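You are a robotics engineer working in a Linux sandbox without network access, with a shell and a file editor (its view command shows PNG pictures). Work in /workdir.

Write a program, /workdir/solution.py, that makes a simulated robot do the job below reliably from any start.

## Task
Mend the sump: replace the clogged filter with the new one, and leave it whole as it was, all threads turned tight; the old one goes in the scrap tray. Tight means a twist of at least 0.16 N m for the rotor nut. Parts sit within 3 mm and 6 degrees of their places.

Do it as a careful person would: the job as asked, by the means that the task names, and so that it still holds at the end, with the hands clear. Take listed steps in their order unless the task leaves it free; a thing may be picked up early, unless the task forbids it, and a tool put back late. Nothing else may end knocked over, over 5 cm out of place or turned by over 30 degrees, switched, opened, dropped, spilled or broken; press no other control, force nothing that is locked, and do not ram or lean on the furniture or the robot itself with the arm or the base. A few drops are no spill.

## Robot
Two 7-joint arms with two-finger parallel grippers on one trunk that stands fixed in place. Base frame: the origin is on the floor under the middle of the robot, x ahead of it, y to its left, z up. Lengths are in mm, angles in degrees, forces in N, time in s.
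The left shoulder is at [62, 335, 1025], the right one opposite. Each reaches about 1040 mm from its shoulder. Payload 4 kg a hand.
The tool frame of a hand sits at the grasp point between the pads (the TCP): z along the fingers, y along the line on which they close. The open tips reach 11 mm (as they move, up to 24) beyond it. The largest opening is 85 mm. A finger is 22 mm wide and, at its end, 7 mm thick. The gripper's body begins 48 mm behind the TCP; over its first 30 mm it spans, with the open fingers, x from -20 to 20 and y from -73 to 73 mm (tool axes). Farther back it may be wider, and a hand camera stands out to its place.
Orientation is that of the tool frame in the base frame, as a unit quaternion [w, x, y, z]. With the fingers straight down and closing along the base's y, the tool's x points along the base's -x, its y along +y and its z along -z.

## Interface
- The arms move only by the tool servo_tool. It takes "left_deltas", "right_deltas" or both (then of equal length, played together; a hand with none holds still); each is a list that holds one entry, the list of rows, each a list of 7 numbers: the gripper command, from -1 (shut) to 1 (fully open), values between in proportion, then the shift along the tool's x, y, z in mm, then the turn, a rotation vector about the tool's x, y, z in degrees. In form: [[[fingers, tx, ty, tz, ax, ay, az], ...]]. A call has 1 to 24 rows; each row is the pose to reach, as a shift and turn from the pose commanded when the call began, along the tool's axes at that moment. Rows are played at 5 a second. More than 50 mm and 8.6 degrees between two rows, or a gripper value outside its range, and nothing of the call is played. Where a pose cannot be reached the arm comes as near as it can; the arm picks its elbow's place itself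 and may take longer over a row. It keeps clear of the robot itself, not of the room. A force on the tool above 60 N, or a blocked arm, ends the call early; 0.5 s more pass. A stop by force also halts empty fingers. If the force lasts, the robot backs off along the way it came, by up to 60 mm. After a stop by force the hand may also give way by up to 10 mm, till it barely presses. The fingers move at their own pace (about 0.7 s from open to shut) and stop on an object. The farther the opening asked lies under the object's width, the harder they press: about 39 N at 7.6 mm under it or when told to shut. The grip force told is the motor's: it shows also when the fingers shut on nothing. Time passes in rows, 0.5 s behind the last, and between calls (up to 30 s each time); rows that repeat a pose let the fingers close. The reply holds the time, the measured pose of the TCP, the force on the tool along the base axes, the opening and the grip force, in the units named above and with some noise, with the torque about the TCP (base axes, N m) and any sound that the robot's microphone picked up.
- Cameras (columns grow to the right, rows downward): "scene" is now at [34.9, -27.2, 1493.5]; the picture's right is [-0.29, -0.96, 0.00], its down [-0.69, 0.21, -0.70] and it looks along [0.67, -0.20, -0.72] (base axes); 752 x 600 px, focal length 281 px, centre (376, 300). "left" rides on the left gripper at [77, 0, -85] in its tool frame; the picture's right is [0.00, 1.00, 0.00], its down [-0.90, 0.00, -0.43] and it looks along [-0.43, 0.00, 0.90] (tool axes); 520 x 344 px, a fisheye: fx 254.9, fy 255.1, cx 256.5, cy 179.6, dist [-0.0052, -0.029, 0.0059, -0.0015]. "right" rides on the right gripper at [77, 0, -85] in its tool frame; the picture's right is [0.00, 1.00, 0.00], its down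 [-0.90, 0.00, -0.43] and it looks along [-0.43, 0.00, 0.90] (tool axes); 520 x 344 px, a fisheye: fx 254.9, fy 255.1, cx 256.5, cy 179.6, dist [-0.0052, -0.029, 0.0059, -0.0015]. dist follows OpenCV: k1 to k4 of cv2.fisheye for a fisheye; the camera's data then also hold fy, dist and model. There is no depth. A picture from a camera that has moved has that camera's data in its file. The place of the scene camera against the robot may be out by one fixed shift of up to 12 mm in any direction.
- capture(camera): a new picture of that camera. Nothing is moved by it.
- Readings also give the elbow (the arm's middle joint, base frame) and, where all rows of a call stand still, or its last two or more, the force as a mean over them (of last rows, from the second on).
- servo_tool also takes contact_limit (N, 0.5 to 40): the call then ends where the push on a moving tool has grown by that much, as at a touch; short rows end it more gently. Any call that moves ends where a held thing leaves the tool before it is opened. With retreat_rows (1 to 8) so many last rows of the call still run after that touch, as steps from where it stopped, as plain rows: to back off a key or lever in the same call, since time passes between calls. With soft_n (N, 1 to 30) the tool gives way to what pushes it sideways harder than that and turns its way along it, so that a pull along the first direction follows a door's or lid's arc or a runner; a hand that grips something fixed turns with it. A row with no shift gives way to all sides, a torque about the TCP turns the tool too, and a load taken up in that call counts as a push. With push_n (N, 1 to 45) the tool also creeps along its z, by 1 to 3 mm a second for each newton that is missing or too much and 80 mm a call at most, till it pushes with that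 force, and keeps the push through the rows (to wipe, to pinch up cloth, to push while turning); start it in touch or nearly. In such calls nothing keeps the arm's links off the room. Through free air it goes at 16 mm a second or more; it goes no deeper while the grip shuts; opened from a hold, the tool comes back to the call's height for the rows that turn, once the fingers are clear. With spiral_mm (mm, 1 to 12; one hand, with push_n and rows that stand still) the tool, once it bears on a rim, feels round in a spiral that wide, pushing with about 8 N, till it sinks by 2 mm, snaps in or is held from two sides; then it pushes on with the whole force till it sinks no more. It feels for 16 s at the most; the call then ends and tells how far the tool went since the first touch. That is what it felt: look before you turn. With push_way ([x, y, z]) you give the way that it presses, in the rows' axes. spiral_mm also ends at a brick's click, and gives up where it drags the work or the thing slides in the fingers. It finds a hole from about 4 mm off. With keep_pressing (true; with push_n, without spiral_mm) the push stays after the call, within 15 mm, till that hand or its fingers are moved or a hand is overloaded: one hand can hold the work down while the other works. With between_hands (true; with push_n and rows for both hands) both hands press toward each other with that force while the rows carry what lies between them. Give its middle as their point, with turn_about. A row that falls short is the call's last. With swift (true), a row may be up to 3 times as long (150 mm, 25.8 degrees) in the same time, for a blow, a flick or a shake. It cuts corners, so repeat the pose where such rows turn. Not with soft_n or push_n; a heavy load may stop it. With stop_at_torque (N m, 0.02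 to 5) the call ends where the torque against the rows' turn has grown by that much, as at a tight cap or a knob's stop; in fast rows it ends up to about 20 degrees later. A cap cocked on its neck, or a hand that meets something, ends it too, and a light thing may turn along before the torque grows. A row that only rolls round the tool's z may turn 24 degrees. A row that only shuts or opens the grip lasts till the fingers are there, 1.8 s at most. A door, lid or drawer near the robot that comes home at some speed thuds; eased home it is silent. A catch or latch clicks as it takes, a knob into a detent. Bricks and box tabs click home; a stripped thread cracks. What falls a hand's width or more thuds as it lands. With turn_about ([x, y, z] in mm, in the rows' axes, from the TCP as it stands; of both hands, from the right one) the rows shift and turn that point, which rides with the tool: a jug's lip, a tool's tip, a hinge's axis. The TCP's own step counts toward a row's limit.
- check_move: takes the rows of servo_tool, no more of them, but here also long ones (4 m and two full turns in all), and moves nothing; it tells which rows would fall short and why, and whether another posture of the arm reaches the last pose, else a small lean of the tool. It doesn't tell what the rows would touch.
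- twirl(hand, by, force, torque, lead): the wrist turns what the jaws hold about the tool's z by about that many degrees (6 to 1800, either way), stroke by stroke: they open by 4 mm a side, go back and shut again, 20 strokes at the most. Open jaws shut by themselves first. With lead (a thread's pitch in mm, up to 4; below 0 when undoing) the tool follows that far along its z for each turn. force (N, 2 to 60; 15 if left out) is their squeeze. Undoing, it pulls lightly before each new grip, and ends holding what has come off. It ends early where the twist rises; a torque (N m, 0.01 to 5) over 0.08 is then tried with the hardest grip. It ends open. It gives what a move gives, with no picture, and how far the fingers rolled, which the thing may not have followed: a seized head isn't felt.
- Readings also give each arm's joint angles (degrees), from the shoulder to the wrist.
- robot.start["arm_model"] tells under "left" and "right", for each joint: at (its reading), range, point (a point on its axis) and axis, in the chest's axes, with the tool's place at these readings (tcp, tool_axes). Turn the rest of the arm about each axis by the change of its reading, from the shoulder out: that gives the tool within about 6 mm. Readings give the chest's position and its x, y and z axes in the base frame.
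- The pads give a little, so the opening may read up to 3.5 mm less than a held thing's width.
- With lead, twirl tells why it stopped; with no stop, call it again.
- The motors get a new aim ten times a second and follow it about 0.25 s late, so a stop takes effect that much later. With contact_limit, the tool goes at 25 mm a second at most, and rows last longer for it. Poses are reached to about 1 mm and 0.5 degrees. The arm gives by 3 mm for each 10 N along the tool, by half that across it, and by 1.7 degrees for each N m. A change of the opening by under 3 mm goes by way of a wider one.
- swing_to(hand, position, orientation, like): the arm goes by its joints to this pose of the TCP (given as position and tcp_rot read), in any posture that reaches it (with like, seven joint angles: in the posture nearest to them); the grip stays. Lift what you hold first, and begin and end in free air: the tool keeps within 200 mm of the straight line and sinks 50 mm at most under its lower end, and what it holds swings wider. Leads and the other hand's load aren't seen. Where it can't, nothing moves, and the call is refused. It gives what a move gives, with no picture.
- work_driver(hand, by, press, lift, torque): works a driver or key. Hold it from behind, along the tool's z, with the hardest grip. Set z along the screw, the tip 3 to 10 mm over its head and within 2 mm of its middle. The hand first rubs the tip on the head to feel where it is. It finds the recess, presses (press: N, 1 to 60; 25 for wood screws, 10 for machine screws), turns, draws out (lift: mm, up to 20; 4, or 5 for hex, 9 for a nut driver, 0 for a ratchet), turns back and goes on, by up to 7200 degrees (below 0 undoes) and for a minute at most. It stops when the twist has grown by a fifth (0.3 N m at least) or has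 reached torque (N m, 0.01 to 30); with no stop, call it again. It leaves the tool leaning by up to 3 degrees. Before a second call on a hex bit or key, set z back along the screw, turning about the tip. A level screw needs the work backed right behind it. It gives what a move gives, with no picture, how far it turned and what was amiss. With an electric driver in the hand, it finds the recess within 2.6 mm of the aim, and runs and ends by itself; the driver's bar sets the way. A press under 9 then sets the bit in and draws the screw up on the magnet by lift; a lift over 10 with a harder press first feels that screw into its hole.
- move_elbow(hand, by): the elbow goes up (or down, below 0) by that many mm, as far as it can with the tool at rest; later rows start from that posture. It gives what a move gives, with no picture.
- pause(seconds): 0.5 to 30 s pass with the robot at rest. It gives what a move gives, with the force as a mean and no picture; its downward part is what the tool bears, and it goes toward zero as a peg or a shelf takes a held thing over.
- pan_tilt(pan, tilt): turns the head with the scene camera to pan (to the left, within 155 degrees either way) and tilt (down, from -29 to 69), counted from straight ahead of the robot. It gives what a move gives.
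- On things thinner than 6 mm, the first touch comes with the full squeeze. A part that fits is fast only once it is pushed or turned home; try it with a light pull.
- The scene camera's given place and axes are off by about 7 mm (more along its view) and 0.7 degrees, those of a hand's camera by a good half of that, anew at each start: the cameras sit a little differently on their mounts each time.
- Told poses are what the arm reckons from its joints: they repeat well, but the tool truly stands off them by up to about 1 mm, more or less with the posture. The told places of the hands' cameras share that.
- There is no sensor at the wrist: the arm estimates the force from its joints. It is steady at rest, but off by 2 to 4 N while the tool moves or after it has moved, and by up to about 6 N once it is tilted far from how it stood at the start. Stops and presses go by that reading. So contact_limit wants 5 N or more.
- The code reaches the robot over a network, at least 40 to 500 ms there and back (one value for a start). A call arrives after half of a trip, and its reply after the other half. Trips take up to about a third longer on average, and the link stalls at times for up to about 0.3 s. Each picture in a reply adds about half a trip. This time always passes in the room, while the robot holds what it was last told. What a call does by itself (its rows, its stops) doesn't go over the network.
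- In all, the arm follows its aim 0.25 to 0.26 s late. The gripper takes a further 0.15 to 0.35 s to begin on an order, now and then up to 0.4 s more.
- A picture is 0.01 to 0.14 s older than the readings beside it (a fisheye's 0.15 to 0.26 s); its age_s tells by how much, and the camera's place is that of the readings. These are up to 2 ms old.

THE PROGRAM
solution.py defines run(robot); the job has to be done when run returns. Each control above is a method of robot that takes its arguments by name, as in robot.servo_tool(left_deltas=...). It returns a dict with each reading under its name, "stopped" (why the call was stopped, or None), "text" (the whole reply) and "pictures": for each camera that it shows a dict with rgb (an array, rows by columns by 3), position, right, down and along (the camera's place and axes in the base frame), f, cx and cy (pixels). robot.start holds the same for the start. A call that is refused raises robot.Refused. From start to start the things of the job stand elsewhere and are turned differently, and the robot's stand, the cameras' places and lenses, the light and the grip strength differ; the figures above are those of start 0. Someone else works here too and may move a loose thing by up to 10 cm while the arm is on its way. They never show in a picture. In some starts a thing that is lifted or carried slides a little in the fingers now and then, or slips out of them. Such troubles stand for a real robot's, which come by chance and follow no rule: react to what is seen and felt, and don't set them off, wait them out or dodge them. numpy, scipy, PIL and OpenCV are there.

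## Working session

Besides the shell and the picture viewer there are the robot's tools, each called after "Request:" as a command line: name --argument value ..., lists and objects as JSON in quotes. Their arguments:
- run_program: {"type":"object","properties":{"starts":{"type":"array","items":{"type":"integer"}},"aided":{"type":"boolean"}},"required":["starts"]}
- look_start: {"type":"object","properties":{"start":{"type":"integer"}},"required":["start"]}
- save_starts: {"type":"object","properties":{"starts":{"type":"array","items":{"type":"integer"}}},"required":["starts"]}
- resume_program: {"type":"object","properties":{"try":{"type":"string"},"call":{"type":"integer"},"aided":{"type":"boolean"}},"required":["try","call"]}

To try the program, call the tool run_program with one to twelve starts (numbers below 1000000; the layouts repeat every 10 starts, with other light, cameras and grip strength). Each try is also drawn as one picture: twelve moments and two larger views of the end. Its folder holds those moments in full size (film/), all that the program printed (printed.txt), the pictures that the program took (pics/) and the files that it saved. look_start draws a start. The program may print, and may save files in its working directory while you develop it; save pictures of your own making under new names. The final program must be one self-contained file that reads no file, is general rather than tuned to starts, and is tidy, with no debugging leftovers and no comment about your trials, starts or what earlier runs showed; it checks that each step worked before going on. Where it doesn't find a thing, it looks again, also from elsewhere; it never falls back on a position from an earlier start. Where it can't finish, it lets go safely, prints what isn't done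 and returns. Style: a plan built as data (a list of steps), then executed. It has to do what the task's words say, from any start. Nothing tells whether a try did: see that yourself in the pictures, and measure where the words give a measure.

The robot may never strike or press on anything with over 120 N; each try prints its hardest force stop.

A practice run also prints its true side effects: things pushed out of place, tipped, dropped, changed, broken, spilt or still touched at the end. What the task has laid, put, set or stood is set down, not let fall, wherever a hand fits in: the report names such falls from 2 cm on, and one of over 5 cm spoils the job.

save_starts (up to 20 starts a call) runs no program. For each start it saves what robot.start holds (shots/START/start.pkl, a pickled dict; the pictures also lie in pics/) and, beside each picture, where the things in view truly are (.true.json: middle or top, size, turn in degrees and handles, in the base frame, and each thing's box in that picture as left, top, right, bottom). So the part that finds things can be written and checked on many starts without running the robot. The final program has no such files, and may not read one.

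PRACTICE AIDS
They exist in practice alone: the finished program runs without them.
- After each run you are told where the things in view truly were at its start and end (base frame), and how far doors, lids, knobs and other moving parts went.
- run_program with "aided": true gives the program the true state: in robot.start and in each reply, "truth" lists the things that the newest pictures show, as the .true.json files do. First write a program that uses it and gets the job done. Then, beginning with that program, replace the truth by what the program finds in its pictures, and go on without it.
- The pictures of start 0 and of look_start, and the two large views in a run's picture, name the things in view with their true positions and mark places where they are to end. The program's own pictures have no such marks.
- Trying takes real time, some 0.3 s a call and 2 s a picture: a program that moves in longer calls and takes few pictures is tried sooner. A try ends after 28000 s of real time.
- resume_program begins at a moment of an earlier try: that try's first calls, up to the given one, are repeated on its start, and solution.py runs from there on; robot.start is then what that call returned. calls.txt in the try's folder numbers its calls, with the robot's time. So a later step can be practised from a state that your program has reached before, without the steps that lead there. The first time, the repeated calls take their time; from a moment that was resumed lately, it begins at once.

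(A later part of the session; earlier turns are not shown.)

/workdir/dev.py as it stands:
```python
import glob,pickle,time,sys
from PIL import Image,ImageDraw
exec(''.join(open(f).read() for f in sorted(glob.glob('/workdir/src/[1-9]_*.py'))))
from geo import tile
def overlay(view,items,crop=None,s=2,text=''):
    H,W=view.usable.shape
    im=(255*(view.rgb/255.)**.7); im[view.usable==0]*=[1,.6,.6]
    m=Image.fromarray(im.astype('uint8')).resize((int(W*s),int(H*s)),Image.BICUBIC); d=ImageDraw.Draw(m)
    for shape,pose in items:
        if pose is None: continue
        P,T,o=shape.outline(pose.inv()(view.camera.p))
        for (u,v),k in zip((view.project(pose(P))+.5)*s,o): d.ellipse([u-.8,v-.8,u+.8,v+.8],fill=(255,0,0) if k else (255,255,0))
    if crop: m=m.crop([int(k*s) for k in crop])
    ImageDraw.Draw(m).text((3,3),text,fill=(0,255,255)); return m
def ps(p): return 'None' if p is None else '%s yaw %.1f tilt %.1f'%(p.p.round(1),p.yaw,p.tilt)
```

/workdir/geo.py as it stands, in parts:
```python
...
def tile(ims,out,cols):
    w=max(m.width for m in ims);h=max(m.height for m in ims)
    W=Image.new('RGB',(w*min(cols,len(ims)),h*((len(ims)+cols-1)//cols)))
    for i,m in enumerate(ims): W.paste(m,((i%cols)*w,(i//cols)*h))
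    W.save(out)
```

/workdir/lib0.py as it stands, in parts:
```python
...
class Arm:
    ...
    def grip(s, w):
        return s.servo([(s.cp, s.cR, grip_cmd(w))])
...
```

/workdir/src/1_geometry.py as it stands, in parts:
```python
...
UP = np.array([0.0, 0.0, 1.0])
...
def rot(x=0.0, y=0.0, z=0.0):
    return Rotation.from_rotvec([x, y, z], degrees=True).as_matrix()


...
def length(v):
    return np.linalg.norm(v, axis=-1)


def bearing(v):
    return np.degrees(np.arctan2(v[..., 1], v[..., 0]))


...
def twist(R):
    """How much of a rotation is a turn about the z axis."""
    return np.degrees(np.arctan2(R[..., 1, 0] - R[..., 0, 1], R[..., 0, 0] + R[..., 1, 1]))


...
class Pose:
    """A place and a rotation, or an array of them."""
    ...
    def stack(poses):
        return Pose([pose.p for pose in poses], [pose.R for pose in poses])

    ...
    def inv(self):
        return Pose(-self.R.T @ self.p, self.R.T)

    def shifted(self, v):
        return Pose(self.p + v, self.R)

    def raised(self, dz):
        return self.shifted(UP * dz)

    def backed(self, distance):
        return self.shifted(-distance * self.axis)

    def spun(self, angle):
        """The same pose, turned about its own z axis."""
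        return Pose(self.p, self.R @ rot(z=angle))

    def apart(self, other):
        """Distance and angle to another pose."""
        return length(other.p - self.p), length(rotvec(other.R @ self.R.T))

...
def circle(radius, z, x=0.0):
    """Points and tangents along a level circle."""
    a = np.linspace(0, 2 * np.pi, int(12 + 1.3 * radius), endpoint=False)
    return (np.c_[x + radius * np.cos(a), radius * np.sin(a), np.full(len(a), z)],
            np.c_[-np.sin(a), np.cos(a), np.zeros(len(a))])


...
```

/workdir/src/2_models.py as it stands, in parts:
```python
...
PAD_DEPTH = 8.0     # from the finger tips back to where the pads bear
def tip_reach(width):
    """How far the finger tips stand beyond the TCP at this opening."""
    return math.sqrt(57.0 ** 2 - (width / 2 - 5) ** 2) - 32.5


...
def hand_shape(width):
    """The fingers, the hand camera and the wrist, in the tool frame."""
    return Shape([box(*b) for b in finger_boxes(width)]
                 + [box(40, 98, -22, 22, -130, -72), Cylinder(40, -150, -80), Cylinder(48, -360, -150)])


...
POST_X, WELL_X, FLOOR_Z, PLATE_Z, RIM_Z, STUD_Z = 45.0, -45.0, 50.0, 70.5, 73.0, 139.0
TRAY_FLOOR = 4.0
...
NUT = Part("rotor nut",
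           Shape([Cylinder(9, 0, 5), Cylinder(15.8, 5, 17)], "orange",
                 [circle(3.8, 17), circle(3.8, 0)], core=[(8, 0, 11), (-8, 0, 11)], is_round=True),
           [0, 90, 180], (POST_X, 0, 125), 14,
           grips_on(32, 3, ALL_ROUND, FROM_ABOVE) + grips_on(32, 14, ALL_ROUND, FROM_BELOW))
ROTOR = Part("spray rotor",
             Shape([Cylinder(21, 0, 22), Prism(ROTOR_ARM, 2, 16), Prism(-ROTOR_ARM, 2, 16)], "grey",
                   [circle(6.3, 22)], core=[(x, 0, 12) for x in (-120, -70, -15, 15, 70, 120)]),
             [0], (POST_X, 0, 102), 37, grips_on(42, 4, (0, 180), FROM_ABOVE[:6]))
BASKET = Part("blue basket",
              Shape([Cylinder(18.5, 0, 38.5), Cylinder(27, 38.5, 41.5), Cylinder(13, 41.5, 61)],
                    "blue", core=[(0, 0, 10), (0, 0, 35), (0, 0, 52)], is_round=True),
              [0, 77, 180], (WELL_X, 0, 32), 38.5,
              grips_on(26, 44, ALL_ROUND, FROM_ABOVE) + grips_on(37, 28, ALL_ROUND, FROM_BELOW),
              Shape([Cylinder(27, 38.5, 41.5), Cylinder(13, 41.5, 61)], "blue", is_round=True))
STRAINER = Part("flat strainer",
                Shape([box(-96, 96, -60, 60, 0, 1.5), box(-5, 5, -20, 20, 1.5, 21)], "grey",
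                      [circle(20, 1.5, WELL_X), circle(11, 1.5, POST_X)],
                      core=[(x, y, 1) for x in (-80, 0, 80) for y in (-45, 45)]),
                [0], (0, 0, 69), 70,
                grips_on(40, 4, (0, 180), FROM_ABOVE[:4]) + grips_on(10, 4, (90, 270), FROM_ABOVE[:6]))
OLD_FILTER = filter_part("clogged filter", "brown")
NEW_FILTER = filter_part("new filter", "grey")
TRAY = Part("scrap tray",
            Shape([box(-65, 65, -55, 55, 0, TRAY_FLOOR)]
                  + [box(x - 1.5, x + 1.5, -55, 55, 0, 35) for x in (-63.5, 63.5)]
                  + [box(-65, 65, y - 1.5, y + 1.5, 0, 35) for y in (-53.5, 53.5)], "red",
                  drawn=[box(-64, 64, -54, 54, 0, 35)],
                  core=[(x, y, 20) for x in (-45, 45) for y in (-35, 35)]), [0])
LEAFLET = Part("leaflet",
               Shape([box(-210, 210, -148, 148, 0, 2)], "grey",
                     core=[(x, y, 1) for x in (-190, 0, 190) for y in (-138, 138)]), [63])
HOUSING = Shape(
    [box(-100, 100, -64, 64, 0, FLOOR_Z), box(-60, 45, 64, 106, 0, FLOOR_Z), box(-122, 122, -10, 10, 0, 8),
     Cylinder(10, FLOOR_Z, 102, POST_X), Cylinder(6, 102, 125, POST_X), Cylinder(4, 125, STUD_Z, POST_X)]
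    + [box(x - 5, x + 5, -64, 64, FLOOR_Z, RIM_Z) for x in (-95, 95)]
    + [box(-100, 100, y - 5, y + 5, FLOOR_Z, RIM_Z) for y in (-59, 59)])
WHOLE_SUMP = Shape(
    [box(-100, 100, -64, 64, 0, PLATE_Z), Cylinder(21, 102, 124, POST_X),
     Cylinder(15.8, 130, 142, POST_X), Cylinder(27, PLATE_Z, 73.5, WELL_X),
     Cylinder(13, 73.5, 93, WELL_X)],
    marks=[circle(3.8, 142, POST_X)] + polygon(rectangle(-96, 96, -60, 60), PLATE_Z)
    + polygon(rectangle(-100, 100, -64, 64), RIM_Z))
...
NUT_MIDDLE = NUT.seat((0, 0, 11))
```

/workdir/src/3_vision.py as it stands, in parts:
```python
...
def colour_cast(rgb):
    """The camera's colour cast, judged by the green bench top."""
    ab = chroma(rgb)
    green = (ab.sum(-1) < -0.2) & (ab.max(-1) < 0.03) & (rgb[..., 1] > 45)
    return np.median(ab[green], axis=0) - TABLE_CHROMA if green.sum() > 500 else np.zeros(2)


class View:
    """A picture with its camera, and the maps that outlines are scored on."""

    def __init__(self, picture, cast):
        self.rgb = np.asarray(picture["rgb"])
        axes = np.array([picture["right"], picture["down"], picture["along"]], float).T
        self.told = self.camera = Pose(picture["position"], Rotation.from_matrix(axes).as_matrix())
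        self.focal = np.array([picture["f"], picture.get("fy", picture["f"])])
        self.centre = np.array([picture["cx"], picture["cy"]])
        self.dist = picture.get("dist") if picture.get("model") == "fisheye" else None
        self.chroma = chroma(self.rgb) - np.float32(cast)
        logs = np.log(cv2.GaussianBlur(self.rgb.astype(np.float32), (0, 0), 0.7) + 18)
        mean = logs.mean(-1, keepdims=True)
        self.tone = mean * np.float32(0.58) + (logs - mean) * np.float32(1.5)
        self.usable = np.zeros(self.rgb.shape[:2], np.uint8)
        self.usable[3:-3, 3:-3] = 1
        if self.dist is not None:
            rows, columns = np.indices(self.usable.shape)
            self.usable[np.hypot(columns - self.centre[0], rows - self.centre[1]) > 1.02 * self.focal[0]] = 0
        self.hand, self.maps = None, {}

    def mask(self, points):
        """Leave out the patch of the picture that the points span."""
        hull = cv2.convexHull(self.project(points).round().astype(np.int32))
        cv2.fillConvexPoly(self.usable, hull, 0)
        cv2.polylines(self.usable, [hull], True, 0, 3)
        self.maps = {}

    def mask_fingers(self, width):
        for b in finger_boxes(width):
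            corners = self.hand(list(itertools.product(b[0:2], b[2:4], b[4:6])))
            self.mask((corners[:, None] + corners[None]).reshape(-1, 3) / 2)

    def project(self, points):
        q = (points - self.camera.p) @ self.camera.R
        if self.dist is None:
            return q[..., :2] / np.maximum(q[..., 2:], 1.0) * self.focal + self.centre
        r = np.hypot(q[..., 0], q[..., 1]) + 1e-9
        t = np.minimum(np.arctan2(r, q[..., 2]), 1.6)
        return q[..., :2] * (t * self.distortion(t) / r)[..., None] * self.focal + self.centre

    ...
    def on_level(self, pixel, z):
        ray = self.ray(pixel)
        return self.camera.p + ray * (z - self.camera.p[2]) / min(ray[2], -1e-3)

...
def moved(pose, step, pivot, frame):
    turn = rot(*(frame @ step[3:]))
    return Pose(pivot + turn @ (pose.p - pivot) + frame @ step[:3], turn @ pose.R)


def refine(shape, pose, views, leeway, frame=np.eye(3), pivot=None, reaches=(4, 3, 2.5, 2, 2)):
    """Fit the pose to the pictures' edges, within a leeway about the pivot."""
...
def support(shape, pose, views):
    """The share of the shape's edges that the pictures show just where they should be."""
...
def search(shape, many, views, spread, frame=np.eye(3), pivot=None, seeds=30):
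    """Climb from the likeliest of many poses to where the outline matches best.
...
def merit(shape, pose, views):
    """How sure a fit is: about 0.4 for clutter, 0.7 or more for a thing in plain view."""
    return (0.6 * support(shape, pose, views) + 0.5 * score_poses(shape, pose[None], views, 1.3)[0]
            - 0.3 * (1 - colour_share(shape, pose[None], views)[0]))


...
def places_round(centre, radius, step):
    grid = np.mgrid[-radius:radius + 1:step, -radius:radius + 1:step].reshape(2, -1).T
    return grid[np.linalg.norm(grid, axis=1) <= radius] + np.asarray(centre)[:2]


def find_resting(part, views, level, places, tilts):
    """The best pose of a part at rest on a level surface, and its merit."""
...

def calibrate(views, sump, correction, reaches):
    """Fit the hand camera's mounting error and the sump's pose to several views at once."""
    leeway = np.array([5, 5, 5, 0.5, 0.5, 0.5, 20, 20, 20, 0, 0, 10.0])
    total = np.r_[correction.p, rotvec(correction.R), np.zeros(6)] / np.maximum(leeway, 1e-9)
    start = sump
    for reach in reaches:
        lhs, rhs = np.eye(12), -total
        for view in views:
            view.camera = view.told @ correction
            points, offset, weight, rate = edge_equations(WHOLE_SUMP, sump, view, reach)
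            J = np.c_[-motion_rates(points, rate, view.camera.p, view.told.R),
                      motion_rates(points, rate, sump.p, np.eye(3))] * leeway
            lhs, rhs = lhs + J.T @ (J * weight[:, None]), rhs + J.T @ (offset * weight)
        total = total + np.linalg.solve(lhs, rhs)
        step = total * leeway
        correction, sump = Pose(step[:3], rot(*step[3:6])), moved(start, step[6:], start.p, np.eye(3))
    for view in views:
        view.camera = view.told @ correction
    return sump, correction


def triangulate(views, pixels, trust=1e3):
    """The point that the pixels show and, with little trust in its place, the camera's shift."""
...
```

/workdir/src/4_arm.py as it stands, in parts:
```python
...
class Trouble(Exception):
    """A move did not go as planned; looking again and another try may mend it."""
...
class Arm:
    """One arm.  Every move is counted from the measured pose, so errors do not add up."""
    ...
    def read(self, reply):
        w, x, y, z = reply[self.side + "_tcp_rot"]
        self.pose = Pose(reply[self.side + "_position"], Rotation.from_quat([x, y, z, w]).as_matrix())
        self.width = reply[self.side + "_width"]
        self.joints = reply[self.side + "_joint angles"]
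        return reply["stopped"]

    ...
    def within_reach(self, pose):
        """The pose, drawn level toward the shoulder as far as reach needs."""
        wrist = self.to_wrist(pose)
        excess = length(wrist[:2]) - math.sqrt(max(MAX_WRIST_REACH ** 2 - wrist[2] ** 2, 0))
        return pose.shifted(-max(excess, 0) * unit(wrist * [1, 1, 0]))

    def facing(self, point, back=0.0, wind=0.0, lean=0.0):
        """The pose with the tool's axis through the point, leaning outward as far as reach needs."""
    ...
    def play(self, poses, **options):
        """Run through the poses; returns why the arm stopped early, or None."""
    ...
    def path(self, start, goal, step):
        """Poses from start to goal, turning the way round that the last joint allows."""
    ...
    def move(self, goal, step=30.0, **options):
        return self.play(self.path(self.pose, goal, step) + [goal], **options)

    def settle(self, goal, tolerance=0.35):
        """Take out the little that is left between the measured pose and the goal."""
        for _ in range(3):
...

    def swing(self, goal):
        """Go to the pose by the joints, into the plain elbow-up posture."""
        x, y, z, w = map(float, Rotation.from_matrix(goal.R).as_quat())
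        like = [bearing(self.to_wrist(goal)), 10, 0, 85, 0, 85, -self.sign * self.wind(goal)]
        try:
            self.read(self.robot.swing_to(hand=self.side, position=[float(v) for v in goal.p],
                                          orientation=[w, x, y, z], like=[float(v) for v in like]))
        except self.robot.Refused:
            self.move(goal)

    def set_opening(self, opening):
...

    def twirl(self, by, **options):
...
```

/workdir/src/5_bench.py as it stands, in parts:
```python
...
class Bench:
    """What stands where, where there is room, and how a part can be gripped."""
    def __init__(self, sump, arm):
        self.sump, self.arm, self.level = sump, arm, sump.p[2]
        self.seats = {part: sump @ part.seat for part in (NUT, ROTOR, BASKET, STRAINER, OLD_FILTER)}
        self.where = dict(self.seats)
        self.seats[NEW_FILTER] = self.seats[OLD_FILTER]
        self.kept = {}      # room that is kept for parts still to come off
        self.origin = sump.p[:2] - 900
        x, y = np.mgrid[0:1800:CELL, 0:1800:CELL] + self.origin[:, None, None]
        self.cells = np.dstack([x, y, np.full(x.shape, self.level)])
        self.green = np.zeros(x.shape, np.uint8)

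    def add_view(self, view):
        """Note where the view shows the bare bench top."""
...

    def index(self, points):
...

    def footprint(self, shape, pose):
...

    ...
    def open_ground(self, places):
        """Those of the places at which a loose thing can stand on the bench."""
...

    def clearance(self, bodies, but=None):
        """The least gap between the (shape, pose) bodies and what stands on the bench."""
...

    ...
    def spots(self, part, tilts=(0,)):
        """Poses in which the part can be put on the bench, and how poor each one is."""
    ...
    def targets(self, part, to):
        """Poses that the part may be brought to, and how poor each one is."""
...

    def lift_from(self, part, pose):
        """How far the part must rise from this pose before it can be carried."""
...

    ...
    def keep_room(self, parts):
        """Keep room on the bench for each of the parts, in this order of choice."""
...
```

```bash
cd /workdir && sed -i 's/like = \[bearing(self.to_wrist(goal)), 10/like = [-self.sign * bearing(self.to_wrist(goal)), 10/' src/4_arm.py && cat > src/6_lookout.py <<'E'
# ---------------------------------------------------------------- getting about and finding things

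MAYBE, SURE, CERTAIN = 0.5, 0.6, 0.72      # merits of a fit
STAND_OFF = 45.0                           # from a grip back to where the hand has a last look
SURVEY_VIEWS = [(190, 0, 0), (70, -90, 0), (70, -90, 28), (70, 0, 28), (70, 90, 28), (70, 90, 0), (60, 0, 0)]


class Scout:
    """Moves the working hand through free air, and finds things with its camera."""

    def __init__(self, robot):
        self.robot = robot
        self.arms = [Arm(robot, side) for side in ("left", "right")]
        self.casts = {name: colour_cast(np.asarray(picture["rgb"]))
                      for name, picture in robot.start["pictures"].items()}
        self.mounts = {arm: arm.pose.inv() @ camera_pose(robot.start["pictures"][arm.side])
                       for arm in self.arms}
        self.correction = Pose()
        self.arm = self.bench = self.held = self.grip = None

    def capture(self, camera):
        return View(self.robot.capture(camera=camera)["pictures"][camera], self.casts[camera])

    def snap(self, arm=None):
        arm = arm or self.arm
        view = self.capture(arm.side)
        view.camera = view.told @ self.correction
        view.hand = arm.pose = view.told @ self.mounts[arm].inv()
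        view.mask_fingers(arm.width)
        if self.bench:
            self.bench.add_view(view)
        return view

    def held_pose(self, hand):
        return hand @ self.grip.pose.inv()

    def check_hold(self):
        if self.held and self.arm.width < self.grip.width - 6:
            self.bench.where[self.held], self.held = self.held_pose(self.arm.pose), None
            raise Trouble("it slipped out of the fingers")

    def check_free(self, stopped):
        self.check_hold()
        if stopped:
            raise Trouble(f"the arm was stopped: {stopped}")

    def passes(self, hand, height):
        """Whether the hand, and what it holds, is clear of everything and high enough here."""
        opening = self.arm.width if self.held else max(self.arm.width, self.arm.opening)
        bodies = [(hand_shape(min(round(opening), 85)), hand)]
        if self.held:
            bodies.append((self.held.shape, self.held_pose(hand)))
        return (min(self.bench.height(*body) for body in bodies) >= height
                and self.bench.clearance(bodies, self.held) >= 7)

    def travel(self, goal):
        """Go to the goal by a way no higher than it need be."""
        arm, start = self.arm, self.arm.pose
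        shift, turn = start.apart(goal)
        height = TALLEST_THING + 10 if shift > 25 or turn > 20 else 0
        for z in np.arange(min(start.p[2], goal.p[2]), self.bench.level + 400, 10):
            up, over = (arm.within_reach(pose.raised(max(0, z - pose.p[2]))) for pose in (start, goal))
            if all(self.passes(hand, height) for hand in [up] + arm.path(up, over, 15)):
                break
        else:
            raise Trouble("there is no free way")
        rows = []
        if self.held and start.apart(up)[0] > 2:
            self.check_free(arm.move(up, 5, contact_limit=25))
        elif start.apart(up)[0] > 2:
            rows += arm.path(start, up, 15) + [up]
        rows += arm.path(up, over, 30) + [over]
        if over.apart(goal)[0] > 2:
            rows += arm.path(over, goal, 12) + [goal]
        self.check_free(arm.play(rows))
        if max(arm.pose.apart(goal)) > 8:
            raise Trouble("the arm does not get there")

    def look_at(self, point, wind=0.0):
        if not self.held:
            self.arm.opening = 85
        for back in range(130, 300, 20):
            hand = self.arm.facing(point, back, wind)
            if self.passes(hand, TALLEST_THING + 25):
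                break
        self.travel(hand)
        return self.snap()

    def sight_sump(self):
        """Rough poses of the sump, from high views in which an orange nut lies by a blue basket."""
        pan = self.robot.start["head pan, tilt"][0]
        for turn, outward in ((0, 18), (30, 0), (-30, 35), (0, -10)):
            for arm in self.arms:
                aside = arm.shoulder + rot(z=arm.sign * outward) @ [400, 0, 110]
                arm.swing(arm.facing(aside, lean=22))
            if turn or outward < 0:
                self.robot.pan_tilt(pan=pan + turn, tilt=45)
            scene = self.capture("scene")
            for arm in reversed(self.arms):
                for sump in sumps_in([scene, self.snap(arm)]):
                    yield sump, scene

    def measure_sump(self, rough):
        """The sump's pose, fitted together with the camera's mounting; None if it is not a sump."""
        arm, views, pixels = self.arm, [], []
        for back, wind, lean in SURVEY_VIEWS:
            self.check_free(arm.move(arm.facing(rough((0, 0, STUD_Z + 3)), back, wind, lean)))
            view = self.snap()
            expected = view.project(rough(NUT_MIDDLE))
            blobs = [middle for middle, _ in view.blobs("orange", 120) if length(middle - expected) < 70]
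            if not blobs:
                return None, views
            views.append(view)
            pixels.append(min(blobs, key=lambda middle: length(middle - expected)))
        nut, shift = triangulate(views, pixels, trust=0.05)
        for view in views:
            view.camera = view.told @ Pose(shift)
        turns = [rough.R @ rot(z=turn) for turn in np.arange(-24, 25, 1.5)]
        sump = max((Pose(nut - R @ NUT_MIDDLE, R) for R in turns), key=lambda s: support(WHOLE_SUMP, s, views))
        sump, correction = calibrate(views, sump, Pose(shift), (5, 4, 4, 3, 3, 2, 2, 2))
        if support(WHOLE_SUMP, sump, views) < 0.4:
            return None, views
        self.correction = correction
        return sump, views

    def survey(self):
        """Find the sump and the things round it, and keep room for the parts that come off."""
        for rough, scene in self.sight_sump():
            self.arm = min(self.arms, key=lambda arm: length(arm.shoulder - rough.p))
            sump, views = self.measure_sump(rough)
            if sump:
                break
        else:
            raise Trouble("the sump is not to be seen")
        bench = self.bench = Bench(sump, self.arm)
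        for view in views:
            bench.add_view(view)
        for part in (LEAFLET, NEW_FILTER, TRAY):
            score, pose = max((self.find_on_bench(part, [view], sump.p, 700, part.rests[:1])
                               for view in views[::2] + [scene] * (part is TRAY)), key=lambda f: f[0])
            if score > MAYBE:
                bench.where[part] = pose
        self.locate(NEW_FILTER)
        self.locate(TRAY)
        bench.keep_room([STRAINER, ROTOR, BASKET, NUT])

    def find_on_bench(self, part, views, centre, radius, tilts):
        places = places_round(centre, radius, 6 if part.shape.radius < 150 else 12)
        view = views[-1]
        places = places[length(places - view.camera.p[:2]) < 2.2 * (view.camera.p[2] - self.bench.level)]
        return find_resting(part, views, self.bench.level, self.bench.open_ground(places), tilts)

    def find_seated(self, part, views):
        seat = self.bench.seats[part]
        pose = refine(part.exposed, seat, views, (2, 2, 0.2, 0, 0, 0 if part.shape.is_round else 2))
        return merit(part.exposed, pose, views), pose

    def guesses(self, part, views, near):
        """Fits of the part to the views, beginning with the likeliest places."""
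        bench = self.bench
        if part in bench.seats and length((near.p - bench.seats[part].p)[:2]) < 25:
            yield self.find_seated(part, views)
        if part is not TRAY and TRAY in bench.where and length(near.p - bench.where[TRAY].p) < 200:
            floor = bench.where[TRAY].raised(TRAY_FLOOR).p
            yield find_resting(part, views, floor[2], places_round(floor, 60, 6), part.rests)
        yield self.find_on_bench(part, views, near(part.shape.middle), 18, part.rests[:1])
        yield self.find_on_bench(part, views, near(part.shape.middle), 400, part.rests)

    def recognise(self, part, views, near):
        """The best fit of the part to the views, and its merit."""
        best = (0.0, None)
        for guess in self.guesses(part, views, near):
            best = max(best, guess, key=lambda f: f[0])
            if best[0] > CERTAIN:
                break
        score, pose = best
        return score, pose and turned_like(part, pose, near)

    def locate(self, part):
        """Look for the part where it was last, then all over the bench."""
        bench = self.bench
        last = bench.where.get(part, bench.sump)
        centre = last(part.shape.middle)
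        sweep = bench.open_ground(places_round(centre, 880, 220))
        sweep = sweep[length(sweep - self.arm.shoulder[:2]) < 850]
        sweep = [(np.r_[xy, bench.level + 60], 0) for xy in sweep[np.argsort(length(sweep - centre[:2]))]]
        for point, wind in [(centre, 0), (centre, 80), (centre, -80)] + sweep:
            score, pose = self.recognise(part, [self.look_at(point, wind)], last)
            if score > MAYBE and (score < SURE or length(pose(part.shape.middle) - point) > 60):
                score, pose = self.recognise(part, [self.look_at(pose(part.shape.middle), wind - 40)], pose)
            if score > SURE:
                bench.where[part] = pose
                return pose
        raise Trouble(f"the {part.name} is not to be seen")


E
cat > src/7_job.py <<'E'
# ---------------------------------------------------------------- handling the parts

TRIES = 7
TOUCH = 7.0             # the push that ends a careful move
PITCH = 1.25
TIGHT = 0.35            # N m, about twice what the nut needs


class Job(Scout):
    """Picks the parts up, and puts them down or builds them in."""

    def place_of(self, part, pose):
        bench = self.bench
        if length(pose.p - bench.seats[part].p) < 4:
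            return IN_SUMP
        x, y, z = bench.where[TRAY].inv()(pose(part.shape.middle))
        if abs(x) < 55 and abs(y) < 45 and z < 45:
            return IN_TRAY
        return ON_BENCH if bench.height(part.shape, pose) < 2.5 else None

    def creep(self, goal, step):
        """Move till the goal or a touch; returns how far short of the goal the hand stopped."""
        stopped = self.arm.move(goal, step, contact_limit=TOUCH)
        self.check_hold()
        return self.arm.pose.apart(goal)[0] if stopped else 0.0

    def choose_grip(self, part, to):
        """A grip that takes the part to its goal or else to a better pose on the bench."""
        bench = self.bench
        pose = bench.where[part]
        if part.shape.is_round:
            side = np.cross(UP, pose.axis if 20 < pose.tilt < 160 else pose.p - self.arm.shoulder)
            pose = bench.where[part] = pose.spun(bearing(side @ pose.R) - 90)
        straight = [grip for grip in part.grips if grip.lean == 0]
        grips = straight if part is NUT and self.on_stud(pose) else part.grips
        plan = bench.plan(part, pose, straight if part is NUT and to == IN_SUMP else grips,
                          bench.targets(part, to))
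        if plan:
            return to, plan
        plan = bench.plan(part, pose, grips, bench.spots(part, part.rests[:2]))
        if plan:
            return ON_BENCH, plan
        raise Trouble("it cannot be gripped where it lies")

    def on_stud(self, pose):
        x, y, z = self.bench.seats[NUT].inv()(pose.p)
        return math.hypot(x, y) < 4 and z < 12

    def pick(self, part, to):
        """Grip the part and lift it; returns where it can go with that grip."""
        arm, bench = self.arm, self.bench
        for _ in range(4):
            via, (grip, arm.opening, target) = self.choose_grip(part, to)
            before = bench.where[part]
            self.travel((before @ grip.pose).backed(STAND_OFF))
            score, pose = self.recognise(part, [self.snap()], before)
            if score < MAYBE:
                raise Trouble("it is no longer where it was seen")
            bench.where[part] = pose
            if max(before.apart(pose)) < 6:
                break
        else:
            raise Trouble("it is not seen twice in the same place")
        hand = pose @ grip.pose
        self.check_free(arm.move(hand.backed(STAND_OFF - 15), 8))
        arm.settle(hand.backed(STAND_OFF - 15), 0.8)
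        if self.creep(hand, 4) > 2.5 and self.creep(hand, 2) > 2.5:
            raise Trouble("the fingers met something on the way to it")
        arm.settle(hand)
        arm.set_opening(0)
        if abs(arm.width - grip.width + 1) > 4:
            self.let_go(grip.width)
            raise Trouble("the fingers did not close on it as they should")
        in_hand = arm.pose.inv() @ pose
        in_hand = in_hand.shifted([0, -in_hand([0, 0, grip.pose([0, 0, 12])[2]])[1], 0])
        self.held, self.grip = part, grip._replace(pose=in_hand.inv())
        self.gripped(part, pose)
        if part is NUT and self.on_stud(pose):
            self.unscrew()
        rise = bench.lift_from(part, self.held_pose(arm.pose))
        self.check_free(arm.move(arm.pose.raised(rise), 5, contact_limit=25))
        return via, target

    def gripped(self, part, pose):
        pass

    def unscrew(self):
        for _ in range(6):
            stopped = self.arm.twirl(-720, lead=-PITCH)
            if "come off" in stopped:
                return
        self.held = None
        raise Trouble("it does not come off")

    def refit_grip(self, view):
        """See how the part sits in the fingers now; returns whether it has slid."""
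        expected = self.held_pose(view.hand)
        pads = view.hand([0, 0, tip_reach(self.grip.width) - PAD_DEPTH])
        pose = find_in_hand(self.held, expected, pads, view)
        shift, turn = expected.apart(pose)
        if shift < 1.2 and turn < 1.5:
            return False
        self.grip = self.grip._replace(pose=pose.inv() @ view.hand)
        return True

    def refit_tray(self, view):
        """See where the tray is now; returns whether it has been moved."""
        before = self.bench.where[TRAY]
        view.mask(self.held_pose(view.hand)(self.held.shape.hull))
        score, pose = self.recognise(TRAY, [view], before)
        self.bench.where[TRAY] = pose if score > MAYBE else self.locate(TRAY)
        return length(self.bench.where[TRAY].p - before.p) > 10

    def put(self, to, target=None):
        """Carry what is held to its goal and leave it there; returns whether it is seen there."""
        arm, bench, part = self.arm, self.bench, self.held
        for looks_left in (2, 1, 0):
            if target is None:
                plan = bench.plan(part, None, [self.grip], bench.targets(part, to), held=True)
                if not plan:
                    raise Trouble(f"as it is held it cannot be put {to}")
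                target = plan[2]
            self.travel((target @ self.grip.pose).raised(bench.lift_from(part, target)))
            if not looks_left:
                break
            view = self.snap()
            slid = self.refit_grip(view)
            if to == IN_TRAY and self.refit_tray(view):
                target = None
            elif not slid:
                break
            elif not bench.plan(part, None, [self.grip], ([target], np.zeros(1)), held=True):
                target = None
        if to == IN_SUMP:
            self.insert(target)
        else:
            self.set_down(target)
        bench.kept.pop(part, None)
        self.let_go(self.grip.width)
        view = self.snap()
        score, pose = self.recognise(part, [view], bench.where[part])
        if score > MAYBE:
            bench.where[part] = pose
        return score > MAYBE and self.place_of(part, pose) == to

    def set_down(self, target):
        hand = target @ self.grip.pose
        if self.creep(hand.raised(6), 5) > 3 and self.creep(hand.raised(6), 3) > 3:
            raise Trouble("something is in the way under it")
        self.creep(hand.raised(-5), 1.5)

    def insert(self, target):
        arm, part = self.arm, self.held
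        hand = target @ self.grip.pose
        home = 11 if part is NUT else 1.8
        arm.settle(hand.raised(part.entry + 6))
        for _ in range(4):
            self.creep(hand.raised(-4), 2.5)
            if arm.pose.p[2] - hand.p[2] < home:
                break
            arm.play([arm.pose] * 3, push_n=10, spiral_mm=4, push_way=[float(v) for v in -UP @ arm.pose.R])
            self.check_hold()
            hand = Pose(np.r_[arm.pose.p[:2], hand.p[2]], hand.R)
        else:
            raise Trouble("it does not go in")
        if part is NUT:
            self.screw_on()

    def screw_on(self):
        self.held = None
        for _ in range(5):
            if "torque" in self.arm.twirl(720, lead=PITCH, torque=TIGHT):
                break
        self.bench.where[NUT] = self.held_pose(self.arm.pose)
        if "torque" not in self.arm.twirl(60, lead=PITCH, torque=TIGHT):
            self.let_go(self.grip.width)
            raise Trouble("it does not get tight")

    def let_go(self, width):
        """Open the fingers and draw them back."""
        arm = self.arm
        if self.held:
            self.bench.where[self.held], self.held = self.held_pose(arm.pose), None
        arm.set_opening(width + 10)
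        arm.move(arm.within_reach(arm.pose.backed(STAND_OFF)), 8)

    def bring(self, part, to):
        """Get the part to its goal, trying again after each trouble."""
        for _ in range(TRIES):
            try:
                if self.held:
                    self.put(ON_BENCH)
                if self.place_of(part, self.locate(part)) == to != IN_SUMP:
                    return
                via, target = self.pick(part, to)
                if self.put(via, target) and via == to:
                    return
            except Trouble as trouble:
                print(f"{part.name}: {trouble}")
        raise Trouble(f"the {part.name} could not be put {to}")

    def withdraw(self):
        """Put down what is still held, and take the hand away."""
        if self.held:
            self.creep(self.arm.pose.raised(-250), 4)
            self.let_go(self.arm.width)
        if self.bench:
            self.travel(self.arm.facing(self.arm.shoulder + [400, 0, 90]))


# ---------------------------------------------------------------- the plan

PLAN = [
    ("find the sump, the new filter and the tray", Job.survey, ()),
    ("unscrew the rotor nut", Job.bring, (NUT, ON_BENCH)),
    ("lift off the spray rotor", Job.bring, (ROTOR, ON_BENCH)),
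    ("take out the basket", Job.bring, (BASKET, ON_BENCH)),
    ("lift off the strainer", Job.bring, (STRAINER, ON_BENCH)),
    ("put the clogged filter in the scrap tray", Job.bring, (OLD_FILTER, IN_TRAY)),
    ("put the new filter in", Job.bring, (NEW_FILTER, IN_SUMP)),
    ("put the strainer back", Job.bring, (STRAINER, IN_SUMP)),
    ("put the basket back", Job.bring, (BASKET, IN_SUMP)),
    ("put the spray rotor back", Job.bring, (ROTOR, IN_SUMP)),
    ("screw the rotor nut on tight", Job.bring, (NUT, IN_SUMP)),
]


def run(robot):
    job = Job(robot)
    for number, (_, action, arguments) in enumerate(PLAN):
        try:
            action(job, *arguments)
        except Trouble as trouble:
            print(f"Stopped: {trouble}. Not done: " + "; ".join(step[0] for step in PLAN[number:]) + ".")
            break
    else:
        print("The filter is replaced and the sump is whole again.")
    try:
        job.withdraw()
    except Trouble as trouble:
        print(f"The hand could not be taken away: {trouble}.")
E
python3 - <<'E'
v=open('/workdir/src/3_vision.py').read()
v=v.replace('''class View:''','''def camera_pose(picture):
    axes = np.array([picture["right"], picture["down"], picture["along"]], float).T
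    return Pose(picture["position"], Rotation.from_matrix(axes).as_matrix())


class View:''')
v=v.replace('''        axes = np.array([picture["right"], picture["down"], picture["along"]], float).T
        self.told = self.camera = Pose(picture["position"], Rotation.from_matrix(axes).as_matrix())
''','''        self.told = self.camera = camera_pose(picture)
''')
v=v.replace('''def calibrate(''','''def find_in_hand(part, expected, pads, view):
    """The pose of a held part, which may have slid between the pads."""
    shape, frame = part.shape, view.hand.R
    slides = Pose.stack([moved(expected, np.array([x, 0, z, 0, turn, 0]), pads, frame)
                         for x in (-8, -4, 0, 4, 8) for z in (-4, 0, 4, 8, 12) for turn in range(-40, 41, 5)])
    roll = 0 if shape.is_round else 2
    found = search(shape, slides, [view], (2, 0, 2, 0, 3, roll), frame, expected.inv()(pads))
    fits = [refine(shape, pose, [view], (4, 0.1, 4, 0.1, 4, roll), frame, pads) for pose in [expected] + found]
    return fits[np.argmax([merit(shape, pose, [view]) - 0.04 * bool(i) for i, pose in enumerate(fits)])]


def turned_like(part, pose, other):
    """Of the poses that look alike, the one that is turned most like the other."""
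    turn = twist(pose.R.T @ other.R)
    if part.shape.is_round:
        return pose.spun(turn)
    return pose.spun(180) if part is not STRAINER and abs(turn) > 90 else pose


def calibrate(''')
v=v.rstrip('\n')+'''


def sumps_in(views):
    """Rough poses of the sump from two views: a nut-sized orange patch with blue beside it."""
    found = []
    for blobs in itertools.product(*(view.blobs("orange", 12)[:12] for view in views)):
        nut, _ = triangulate(views, [middle for middle, _ in blobs])
        scales = [length(nut - view.camera.p) / view.focal[0] for view in views]
        miss = sum(length(view.project(nut) - b[0]) * s for view, b, s in zip(views, blobs, scales))
        sizes = np.array([2 * math.sqrt(b[1] / math.pi) * s for b, s in zip(blobs, scales)])
        to_nut = [nut - view.on_level(middle, nut[2] - 55) for view in views for middle, _ in view.blobs("blue", 12)]
        to_nut = [v for v in to_nut if abs(length(v[:2]) - (POST_X - WELL_X)) < 35]
        if miss < 40 and abs(sizes - 31).max() < 10 and to_nut:
            R = rot(z=bearing(to_nut[0]))
            found.append((abs(sizes - 31).sum() + 0.2 * miss, Pose(nut - R @ NUT_MIDDLE, R)))
    return [pose for _, pose in sorted(found, key=lambda f: f[0])]


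'''
open('/workdir/src/3_vision.py','w').write(v)
E
cat > t3.py <<'E'
from dev import *
def load(s):
    D=pickle.load(open(f'runs/011_start{s}/survey.pkl','rb'))
    class R: start=D['start']
    J=Job(R); vs=[]
    for sh in D['shots']:
        v=View(sh['pic'],J.casts[sh['cam']])
        if sh['p'] is not None: v.hand=Pose(sh['p'],sh['R']); v.mask_fingers(sh['w'])
        vs.append(v)
    T={t['name']:t for t in D['start']['truth']}
    return D,J,vs,np.array(T['flat strainer']['centre'][:2]+[740.])
if __name__=='__main__':
  for s in range(10):
    D,J,vs,S=load(s)
    print(s,S,[ps(p) for p in sumps_in([vs[0],vs[1]])],'|',[ps(p) for p in sumps_in([vs[0],vs[3]])],{k:c.round(2) for k,c in J.casts.items()})
E
python3 t3.py
```

```text
0 [ 668. -205.  740.] ['[ 661.9 -214.1  749.4] yaw -85.9 tilt 0.0'] | ['[ 662.1 -208.7  751.9] yaw -82.1 tilt 0.0'] {'scene': array([-0.01,  0.02]), 'right': array([0.  , 0.05]), 'left': array([0.01, 0.03])}
1 [ 668. -155.  740.] ['[ 673.8 -151.6  729.8] yaw -84.0 tilt 0.0'] | ['[ 666.5 -153.4  740.7] yaw -81.3 tilt 0.0'] {'scene': array([0.01, 0.  ]), 'right': array([ 0.05, -0.03]), 'left': array([ 0.04, -0.  ])}
2 [ 668. -155.  740.] ['[ 671.  -154.2  754.9] yaw -86.6 tilt 0.0'] | ['[ 667.8 -149.2  760.7] yaw -83.0 tilt 0.0'] {'scene': array([ 0.04, -0.03]), 'right': array([ 0.04, -0.01]), 'left': array([-0.01,  0.  ])}
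3 [ 668. -105.  740.] ['[ 653.2 -115.3  746.9] yaw -80.6 tilt 0.0'] | ['[ 661.2 -115.2  735.5] yaw -83.7 tilt 0.0'] {'scene': array([0.03, 0.03]), 'right': array([-0.01,  0.03]), 'left': array([-0.01,  0.06])}
4 [ 668. -205.  740.] ['[ 665.1 -206.3  732.5] yaw -82.7 tilt 0.0'] | ['[ 662.4 -207.3  737.4] yaw -81.0 tilt 0.0'] {'scene': array([0.01, 0.05]), 'right': array([0.  , 0.04]), 'left': array([-0.01,  0.06])}
5 [ 668. -255.  740.] ['[ 665.4 -243.4  727.3] yaw -80.9 tilt 0.0'] | ['[ 660.9 -245.8  731.5] yaw -82.2 tilt 0.0'] {'scene': array([-0.04,  0.05]), 'right': array([0.02, 0.02]), 'left': array([-0.01,  0.05])}
6 [ 668. -205.  740.] ['[ 664.5 -202.9  746.1] yaw -85.4 tilt 0.0'] | ['[ 663.  -200.9  749.3] yaw -83.5 tilt 0.0'] {'scene': array([-0.  , -0.02]), 'right': array([ 0.06, -0.06]), 'left': array([ 0.03, -0.  ])}
7 [ 718. -155.  740.] ['[ 694.7 -166.6  746.1] yaw -74.8 tilt 0.0'] | ['[ 712.8 -167.   721.6] yaw -82.3 tilt 0.0'] {'scene': array([0.02, 0.  ]), 'right': array([ 0.05, -0.  ]), 'left': array([0.03, 0.05])}
8 [ 668. -205.  740.] ['[ 658.6 -207.3  748.3] yaw -85.2 tilt 0.0'] | ['[ 662.7 -204.9  745.6] yaw -82.6 tilt 0.0'] {'scene': array([ 0.09, -0.07]), 'right': array([ 0.07, -0.03]), 'left': array([-0.  , -0.01])}
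9 [ 668. -205.  740.] ['[ 659.5 -206.3  741.2] yaw -79.5 tilt 0.0'] | ['[ 661.8 -207.9  736.9] yaw -81.7 tilt 0.0'] {'scene': array([ 0.05, -0.05]), 'right': array([ 0.08, -0.08]), 'left': array([ 0.04, -0.07])}
```

```bash
cd /workdir && cat >> dev.py <<'E'
def drawmap(b,extra=(),text=''):
    im=np.zeros(b.green.shape+(3,),np.uint8); im[b.top()>0]=(60,60,60); im[b.green>0]=(60,130,60)
    im[b.footprint(HOUSING,b.sump)]=(150,150,150)
    for p,pose in b.where.items():
        if b.height(p.shape,pose)<10: im[b.footprint(p.shape,pose)]=(200,60,60)
    for p,pose in b.kept.items(): im[b.footprint(p.shape,pose)]=(80,120,255)
    i,j=b.index(b.arm.shoulder); cv2.circle(im,(int(j),int(i)),140,(255,255,0),1)
    m=Image.fromarray(im[125:275,30:285][::-1,::-1]).resize((510,300),Image.NEAREST); ImageDraw.Draw(m).text((3,3),text); return m
E
cat > t4.py <<'E'
from t3 import *
ims=[]
for s in map(int,sys.argv[1:]):
    D,J,vs,S=load(s); t=time.time(); scene=vs[0]; views=vs[3:]
    rough=sumps_in(vs[:2])[0]
    it=iter(views); J.arm=J.arms[1]; J.arm.move=lambda *a,**k:None; J.snap=lambda:next(it)
    sump,views=J.measure_sump(rough); print(s,'sump',(sump.p-S).round(2),'%.2f'%sump.yaw,'%.1fs'%(time.time()-t))
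    b=J.bench=Bench(sump,J.arm)
    for v in views: b.add_view(v)
    for part in (LEAFLET,NEW_FILTER,TRAY):
        t=time.time(); f=[J.find_on_bench(part,[v],sump.p,700,part.rests[:1]) for v in views[::2]+[scene]*(part is TRAY)]
        sc,pose=max(f,key=lambda f:f[0]); print('  ',part.name,['%.2f'%x[0] for x in f],ps(pose),'%.1fs'%(time.time()-t))
        if sc>MAYBE: b.where[part]=pose
    t=time.time(); 
    for k in (NUT,ROTOR,BASKET,STRAINER):
        w=dict(b.where)
    b.keep_room([STRAINER,ROTOR,BASKET,NUT]); print('  kept',{p.name:ps(q) for p,q in b.kept.items()},'%.1fs'%(time.time()-t))
    ims.append(drawmap(b,text=str(s)))
tile(ims,'v/a.png',3)
E
python3 t4.py 0 1 2 3 4 5 6 7 8 9
```

```text
0 sump [-0.17  0.79 -0.48] -90.15 0.8s
   leaflet ['0.67', '0.74', '0.95', '0.59'] [ 956.9 -287.1  871.5] yaw -82.9 tilt 63.0 6.6s
   new filter ['0.92', '0.84', '0.48', '0.97'] [727.7 -18.1 739.5] yaw -11.8 tilt 0.0 0.7s
   scrap tray ['0.98', '0.00', '0.00', '0.98', '0.98'] [ 707.7 -554.6  739.5] yaw -112.2 tilt 0.0 1.0s
  kept {'flat strainer': '[ 727.8 -399.2  739.5] yaw 180.0 tilt 0.0', 'spray rotor': '[ 562.8 -489.2  739.5] yaw 90.0 tilt 0.0', 'blue basket': '[607.8  -9.2 739.5] yaw -150.0 tilt 0.0', 'rotor nut': '[607.8  80.8 739.5] yaw -75.0 tilt 0.0'} 0.8s
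1 sump [ 0.59  0.09 -0.07] -90.29 0.8s
   leaflet ['0.60', '0.71', '0.84', '0.57'] [1008.7 -103.9  871.9] yaw -80.1 tilt 63.0 5.9s
   new filter ['0.11', '0.96', '0.95', '0.45'] [ 834.3 -106.2  739.9] yaw 13.1 tilt 0.0 0.6s
   scrap tray ['0.98', '0.00', '0.00', '1.05', '1.00'] [ 680.5 -484.   739.9] yaw 112.9 tilt 0.0 0.8s
  kept {'flat strainer': '[638.6  70.1 739.9] yaw 180.0 tilt 0.0', 'spray rotor': '[ 713.6 -334.9  739.9] yaw -165.0 tilt 0.0', 'blue basket': '[ 608.6 -679.9  739.9] yaw 150.0 tilt 0.0', 'rotor nut': '[ 563.6 -574.9  739.9] yaw -135.0 tilt 0.0'} 0.7s
2 sump [-0.51  0.46 -1.38] -89.92 0.8s
   leaflet ['0.59', '0.59', '0.93', '0.49'] [ 902.1 -272.8  870.6] yaw -87.4 tilt 63.0 6.7s
   new filter ['0.94', '0.92', '0.42', '0.82'] [682.2 131.3 738.6] yaw -7.1 tilt 0.0 0.6s
   scrap tray ['0.82', '0.00', '0.00', '0.42', '0.82'] [ 854.6 -567.2  738.6] yaw 92.2 tilt 0.0 0.9s
  kept {'flat strainer': '[ 667.5 -409.5  738.6] yaw 180.0 tilt 0.0', 'spray rotor': '[ 607.5 -649.5  738.6] yaw 90.0 tilt 0.0', 'blue basket': '[607.5  40.5 738.6] yaw -150.0 tilt 0.0', 'rotor nut': '[ 682.5 -529.5  738.6] yaw -120.0 tilt 0.0'} 0.7s
3 sump [ 0.47  0.39 -0.51] -90.42 0.8s
   leaflet ['0.65', '0.44', '0.86', '0.47'] [969.  -21.1 871.5] yaw -86.6 tilt 63.0 6.5s
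   new filter ['0.82', '0.94', '0.90', '0.43'] [805.4 -55.9 739.5] yaw 2.6 tilt 0.0 0.6s
   scrap tray ['0.96', '0.00', '0.00', '0.95', '0.96'] [ 659.4 -604.8  739.5] yaw 67.7 tilt 0.0 1.0s
  kept {'flat strainer': '[ 683.5 -359.6  739.5] yaw 180.0 tilt 0.0', 'spray rotor': '[ 713.5 -479.6  739.5] yaw 180.0 tilt 0.0', 'blue basket': '[593.4  75.4 739.5] yaw -150.0 tilt 0.0', 'rotor nut': '[548.5 -89.6 739.5] yaw -90.0 tilt 0.0'} 0.8s
4 sump [-0.05  0.42 -1.77] -90.39 0.8s
   leaflet ['0.85', '0.72', '0.42', '0.80'] [ 848.7 -136.5  870.1] yaw -89.3 tilt 63.0 9.1s
   new filter ['0.92', '0.86', '0.39', '0.89'] [589.9  -4.6 738.2] yaw 1.2 tilt 0.0 0.6s
   scrap tray ['0.95', '0.00', '0.41', '0.56', '0.98'] [ 829.9 -564.   738.2] yaw -102.2 tilt 0.0 1.1s
  kept {'flat strainer': '[ 653.  -474.6  738.2] yaw 90.0 tilt 0.0', 'spray rotor': '[ 578.  -744.6  738.2] yaw 90.0 tilt 0.0', 'blue basket': '[ 667.9 -639.6  738.2] yaw 150.0 tilt 0.0', 'rotor nut': '[683.  -24.6 738.2] yaw -75.0 tilt 0.0'} 0.7s
5 sump [ 0.06 -0.94 -0.68] -90.19 0.8s
   leaflet ['0.71', '0.79', '0.57', '0.72'] [ 849.3 -375.4  871.2] yaw -88.9 tilt 63.0 9.4s
   new filter ['0.94', '0.97', '0.43', '0.84'] [727.2  28.9 739.3] yaw 14.9 tilt 0.0 0.7s
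   scrap tray ['0.98', '0.00', '0.00', '0.78', '0.91'] [ 700.1 -743.4  739.3] yaw 75.2 tilt 0.0 1.0s
  kept {'flat strainer': '[ 653.1 -525.9  739.3] yaw 90.0 tilt 0.0', 'spray rotor': '[683.1 -60.9 739.3] yaw 180.0 tilt 0.0', 'blue basket': '[608.   29.1 739.3] yaw -150.0 tilt 0.0', 'rotor nut': '[ 593.1 -675.9  739.3] yaw -120.0 tilt 0.0'} 0.8s
6 sump [0.07 0.18 0.07] -89.73 0.8s
   leaflet ['0.56', '0.73', '0.75', '0.69'] [ 980.6 -353.6  871.9] yaw -82.9 tilt 63.0 5.3s
   new filter ['0.92', '0.63', '0.86', '0.88'] [715.2 -41.8 740.1] yaw 1.7 tilt 0.0 0.6s
   scrap tray ['0.97', '0.00', '0.00', '0.48', '0.88'] [ 777.3 -705.1  740. ] yaw 93.7 tilt 0.0 0.9s
  kept {'flat strainer': '[ 698.1 -459.8  740.1] yaw 165.0 tilt 0.0', 'spray rotor': '[ 608.1 -699.8  740.1] yaw 90.0 tilt 0.0', 'blue basket': '[608.   -9.8 740.1] yaw -150.0 tilt 0.0', 'rotor nut': '[593.1  80.2 740.1] yaw -45.0 tilt 0.0'} 0.7s
7 sump [0.8  0.15 0.12] -90.16 0.8s
   leaflet ['0.72', '0.60', '0.80', '0.58'] [ 929.9 -152.3  872. ] yaw -90.6 tilt 63.0 8.6s
   new filter ['0.80', '0.14', '0.40', '0.74'] [628.4 150.5 740.1] yaw 23.9 tilt 0.0 0.7s
   scrap tray ['0.98', '0.00', '0.00', '0.95', '0.86'] [ 680.8 -501.4  740.1] yaw -124.6 tilt 0.0 0.9s
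  kept {'spray rotor': '[ 748.8 -379.9  740.1] yaw 150.0 tilt 0.0', 'blue basket': '[643.8  25.1 740.1] yaw -150.0 tilt 0.0', 'rotor nut': '[ 643.8 -694.9  740.1] yaw -135.0 tilt 0.0'} 0.8s
8 sump [-0.08  0.59 -0.54] -90.05 0.8s
   leaflet ['0.69', '0.77', '0.87', '0.62'] [ 977.5 -149.8  871.4] yaw -93.4 tilt 63.0 5.9s
   new filter ['0.95', '0.94', '0.44', '0.96'] [645.5  25.6 739.4] yaw -0.9 tilt 0.0 0.6s
   scrap tray ['1.02', '0.00', '0.08', '0.98', '1.02'] [ 731.8 -545.8  739.5] yaw 109.7 tilt 0.0 1.0s
  kept {'flat strainer': '[ 742.9 -384.4  739.5] yaw -165.0 tilt 0.0', 'spray rotor': '[ 592.9 -594.4  739.5] yaw 90.0 tilt 0.0', 'blue basket': '[ 562.9 -384.4  739.5] yaw 180.0 tilt 0.0', 'rotor nut': '[577.9 -39.4 739.5] yaw -105.0 tilt 0.0'} 0.7s
9 sump [ 1.08  0.15 -0.97] -90.06 0.8s
   leaflet ['0.67', '0.68', '0.81', '0.68'] [ 928.  -239.1  871. ] yaw -106.5 tilt 63.0 7.1s
   new filter ['0.92', '0.82', '0.44', '0.85'] [607.8 -30.6 739. ] yaw -11.5 tilt 0.0 0.7s
   scrap tray ['1.02', '0.00', '0.00', '0.94', '0.94'] [ 729.6 -594.5  739. ] yaw 103.3 tilt 0.0 0.9s
  kept {'flat strainer': '[ 639.1 -444.8  739. ] yaw -165.0 tilt 0.0', 'spray rotor': '[ 594.1 -714.8  739. ] yaw 90.0 tilt 0.0', 'blue basket': '[594.1  95.2 739. ] yaw -135.0 tilt 0.0', 'rotor nut': '[ 549.1 -189.8  739. ] yaw -90.0 tilt 0.0'} 0.7s
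```

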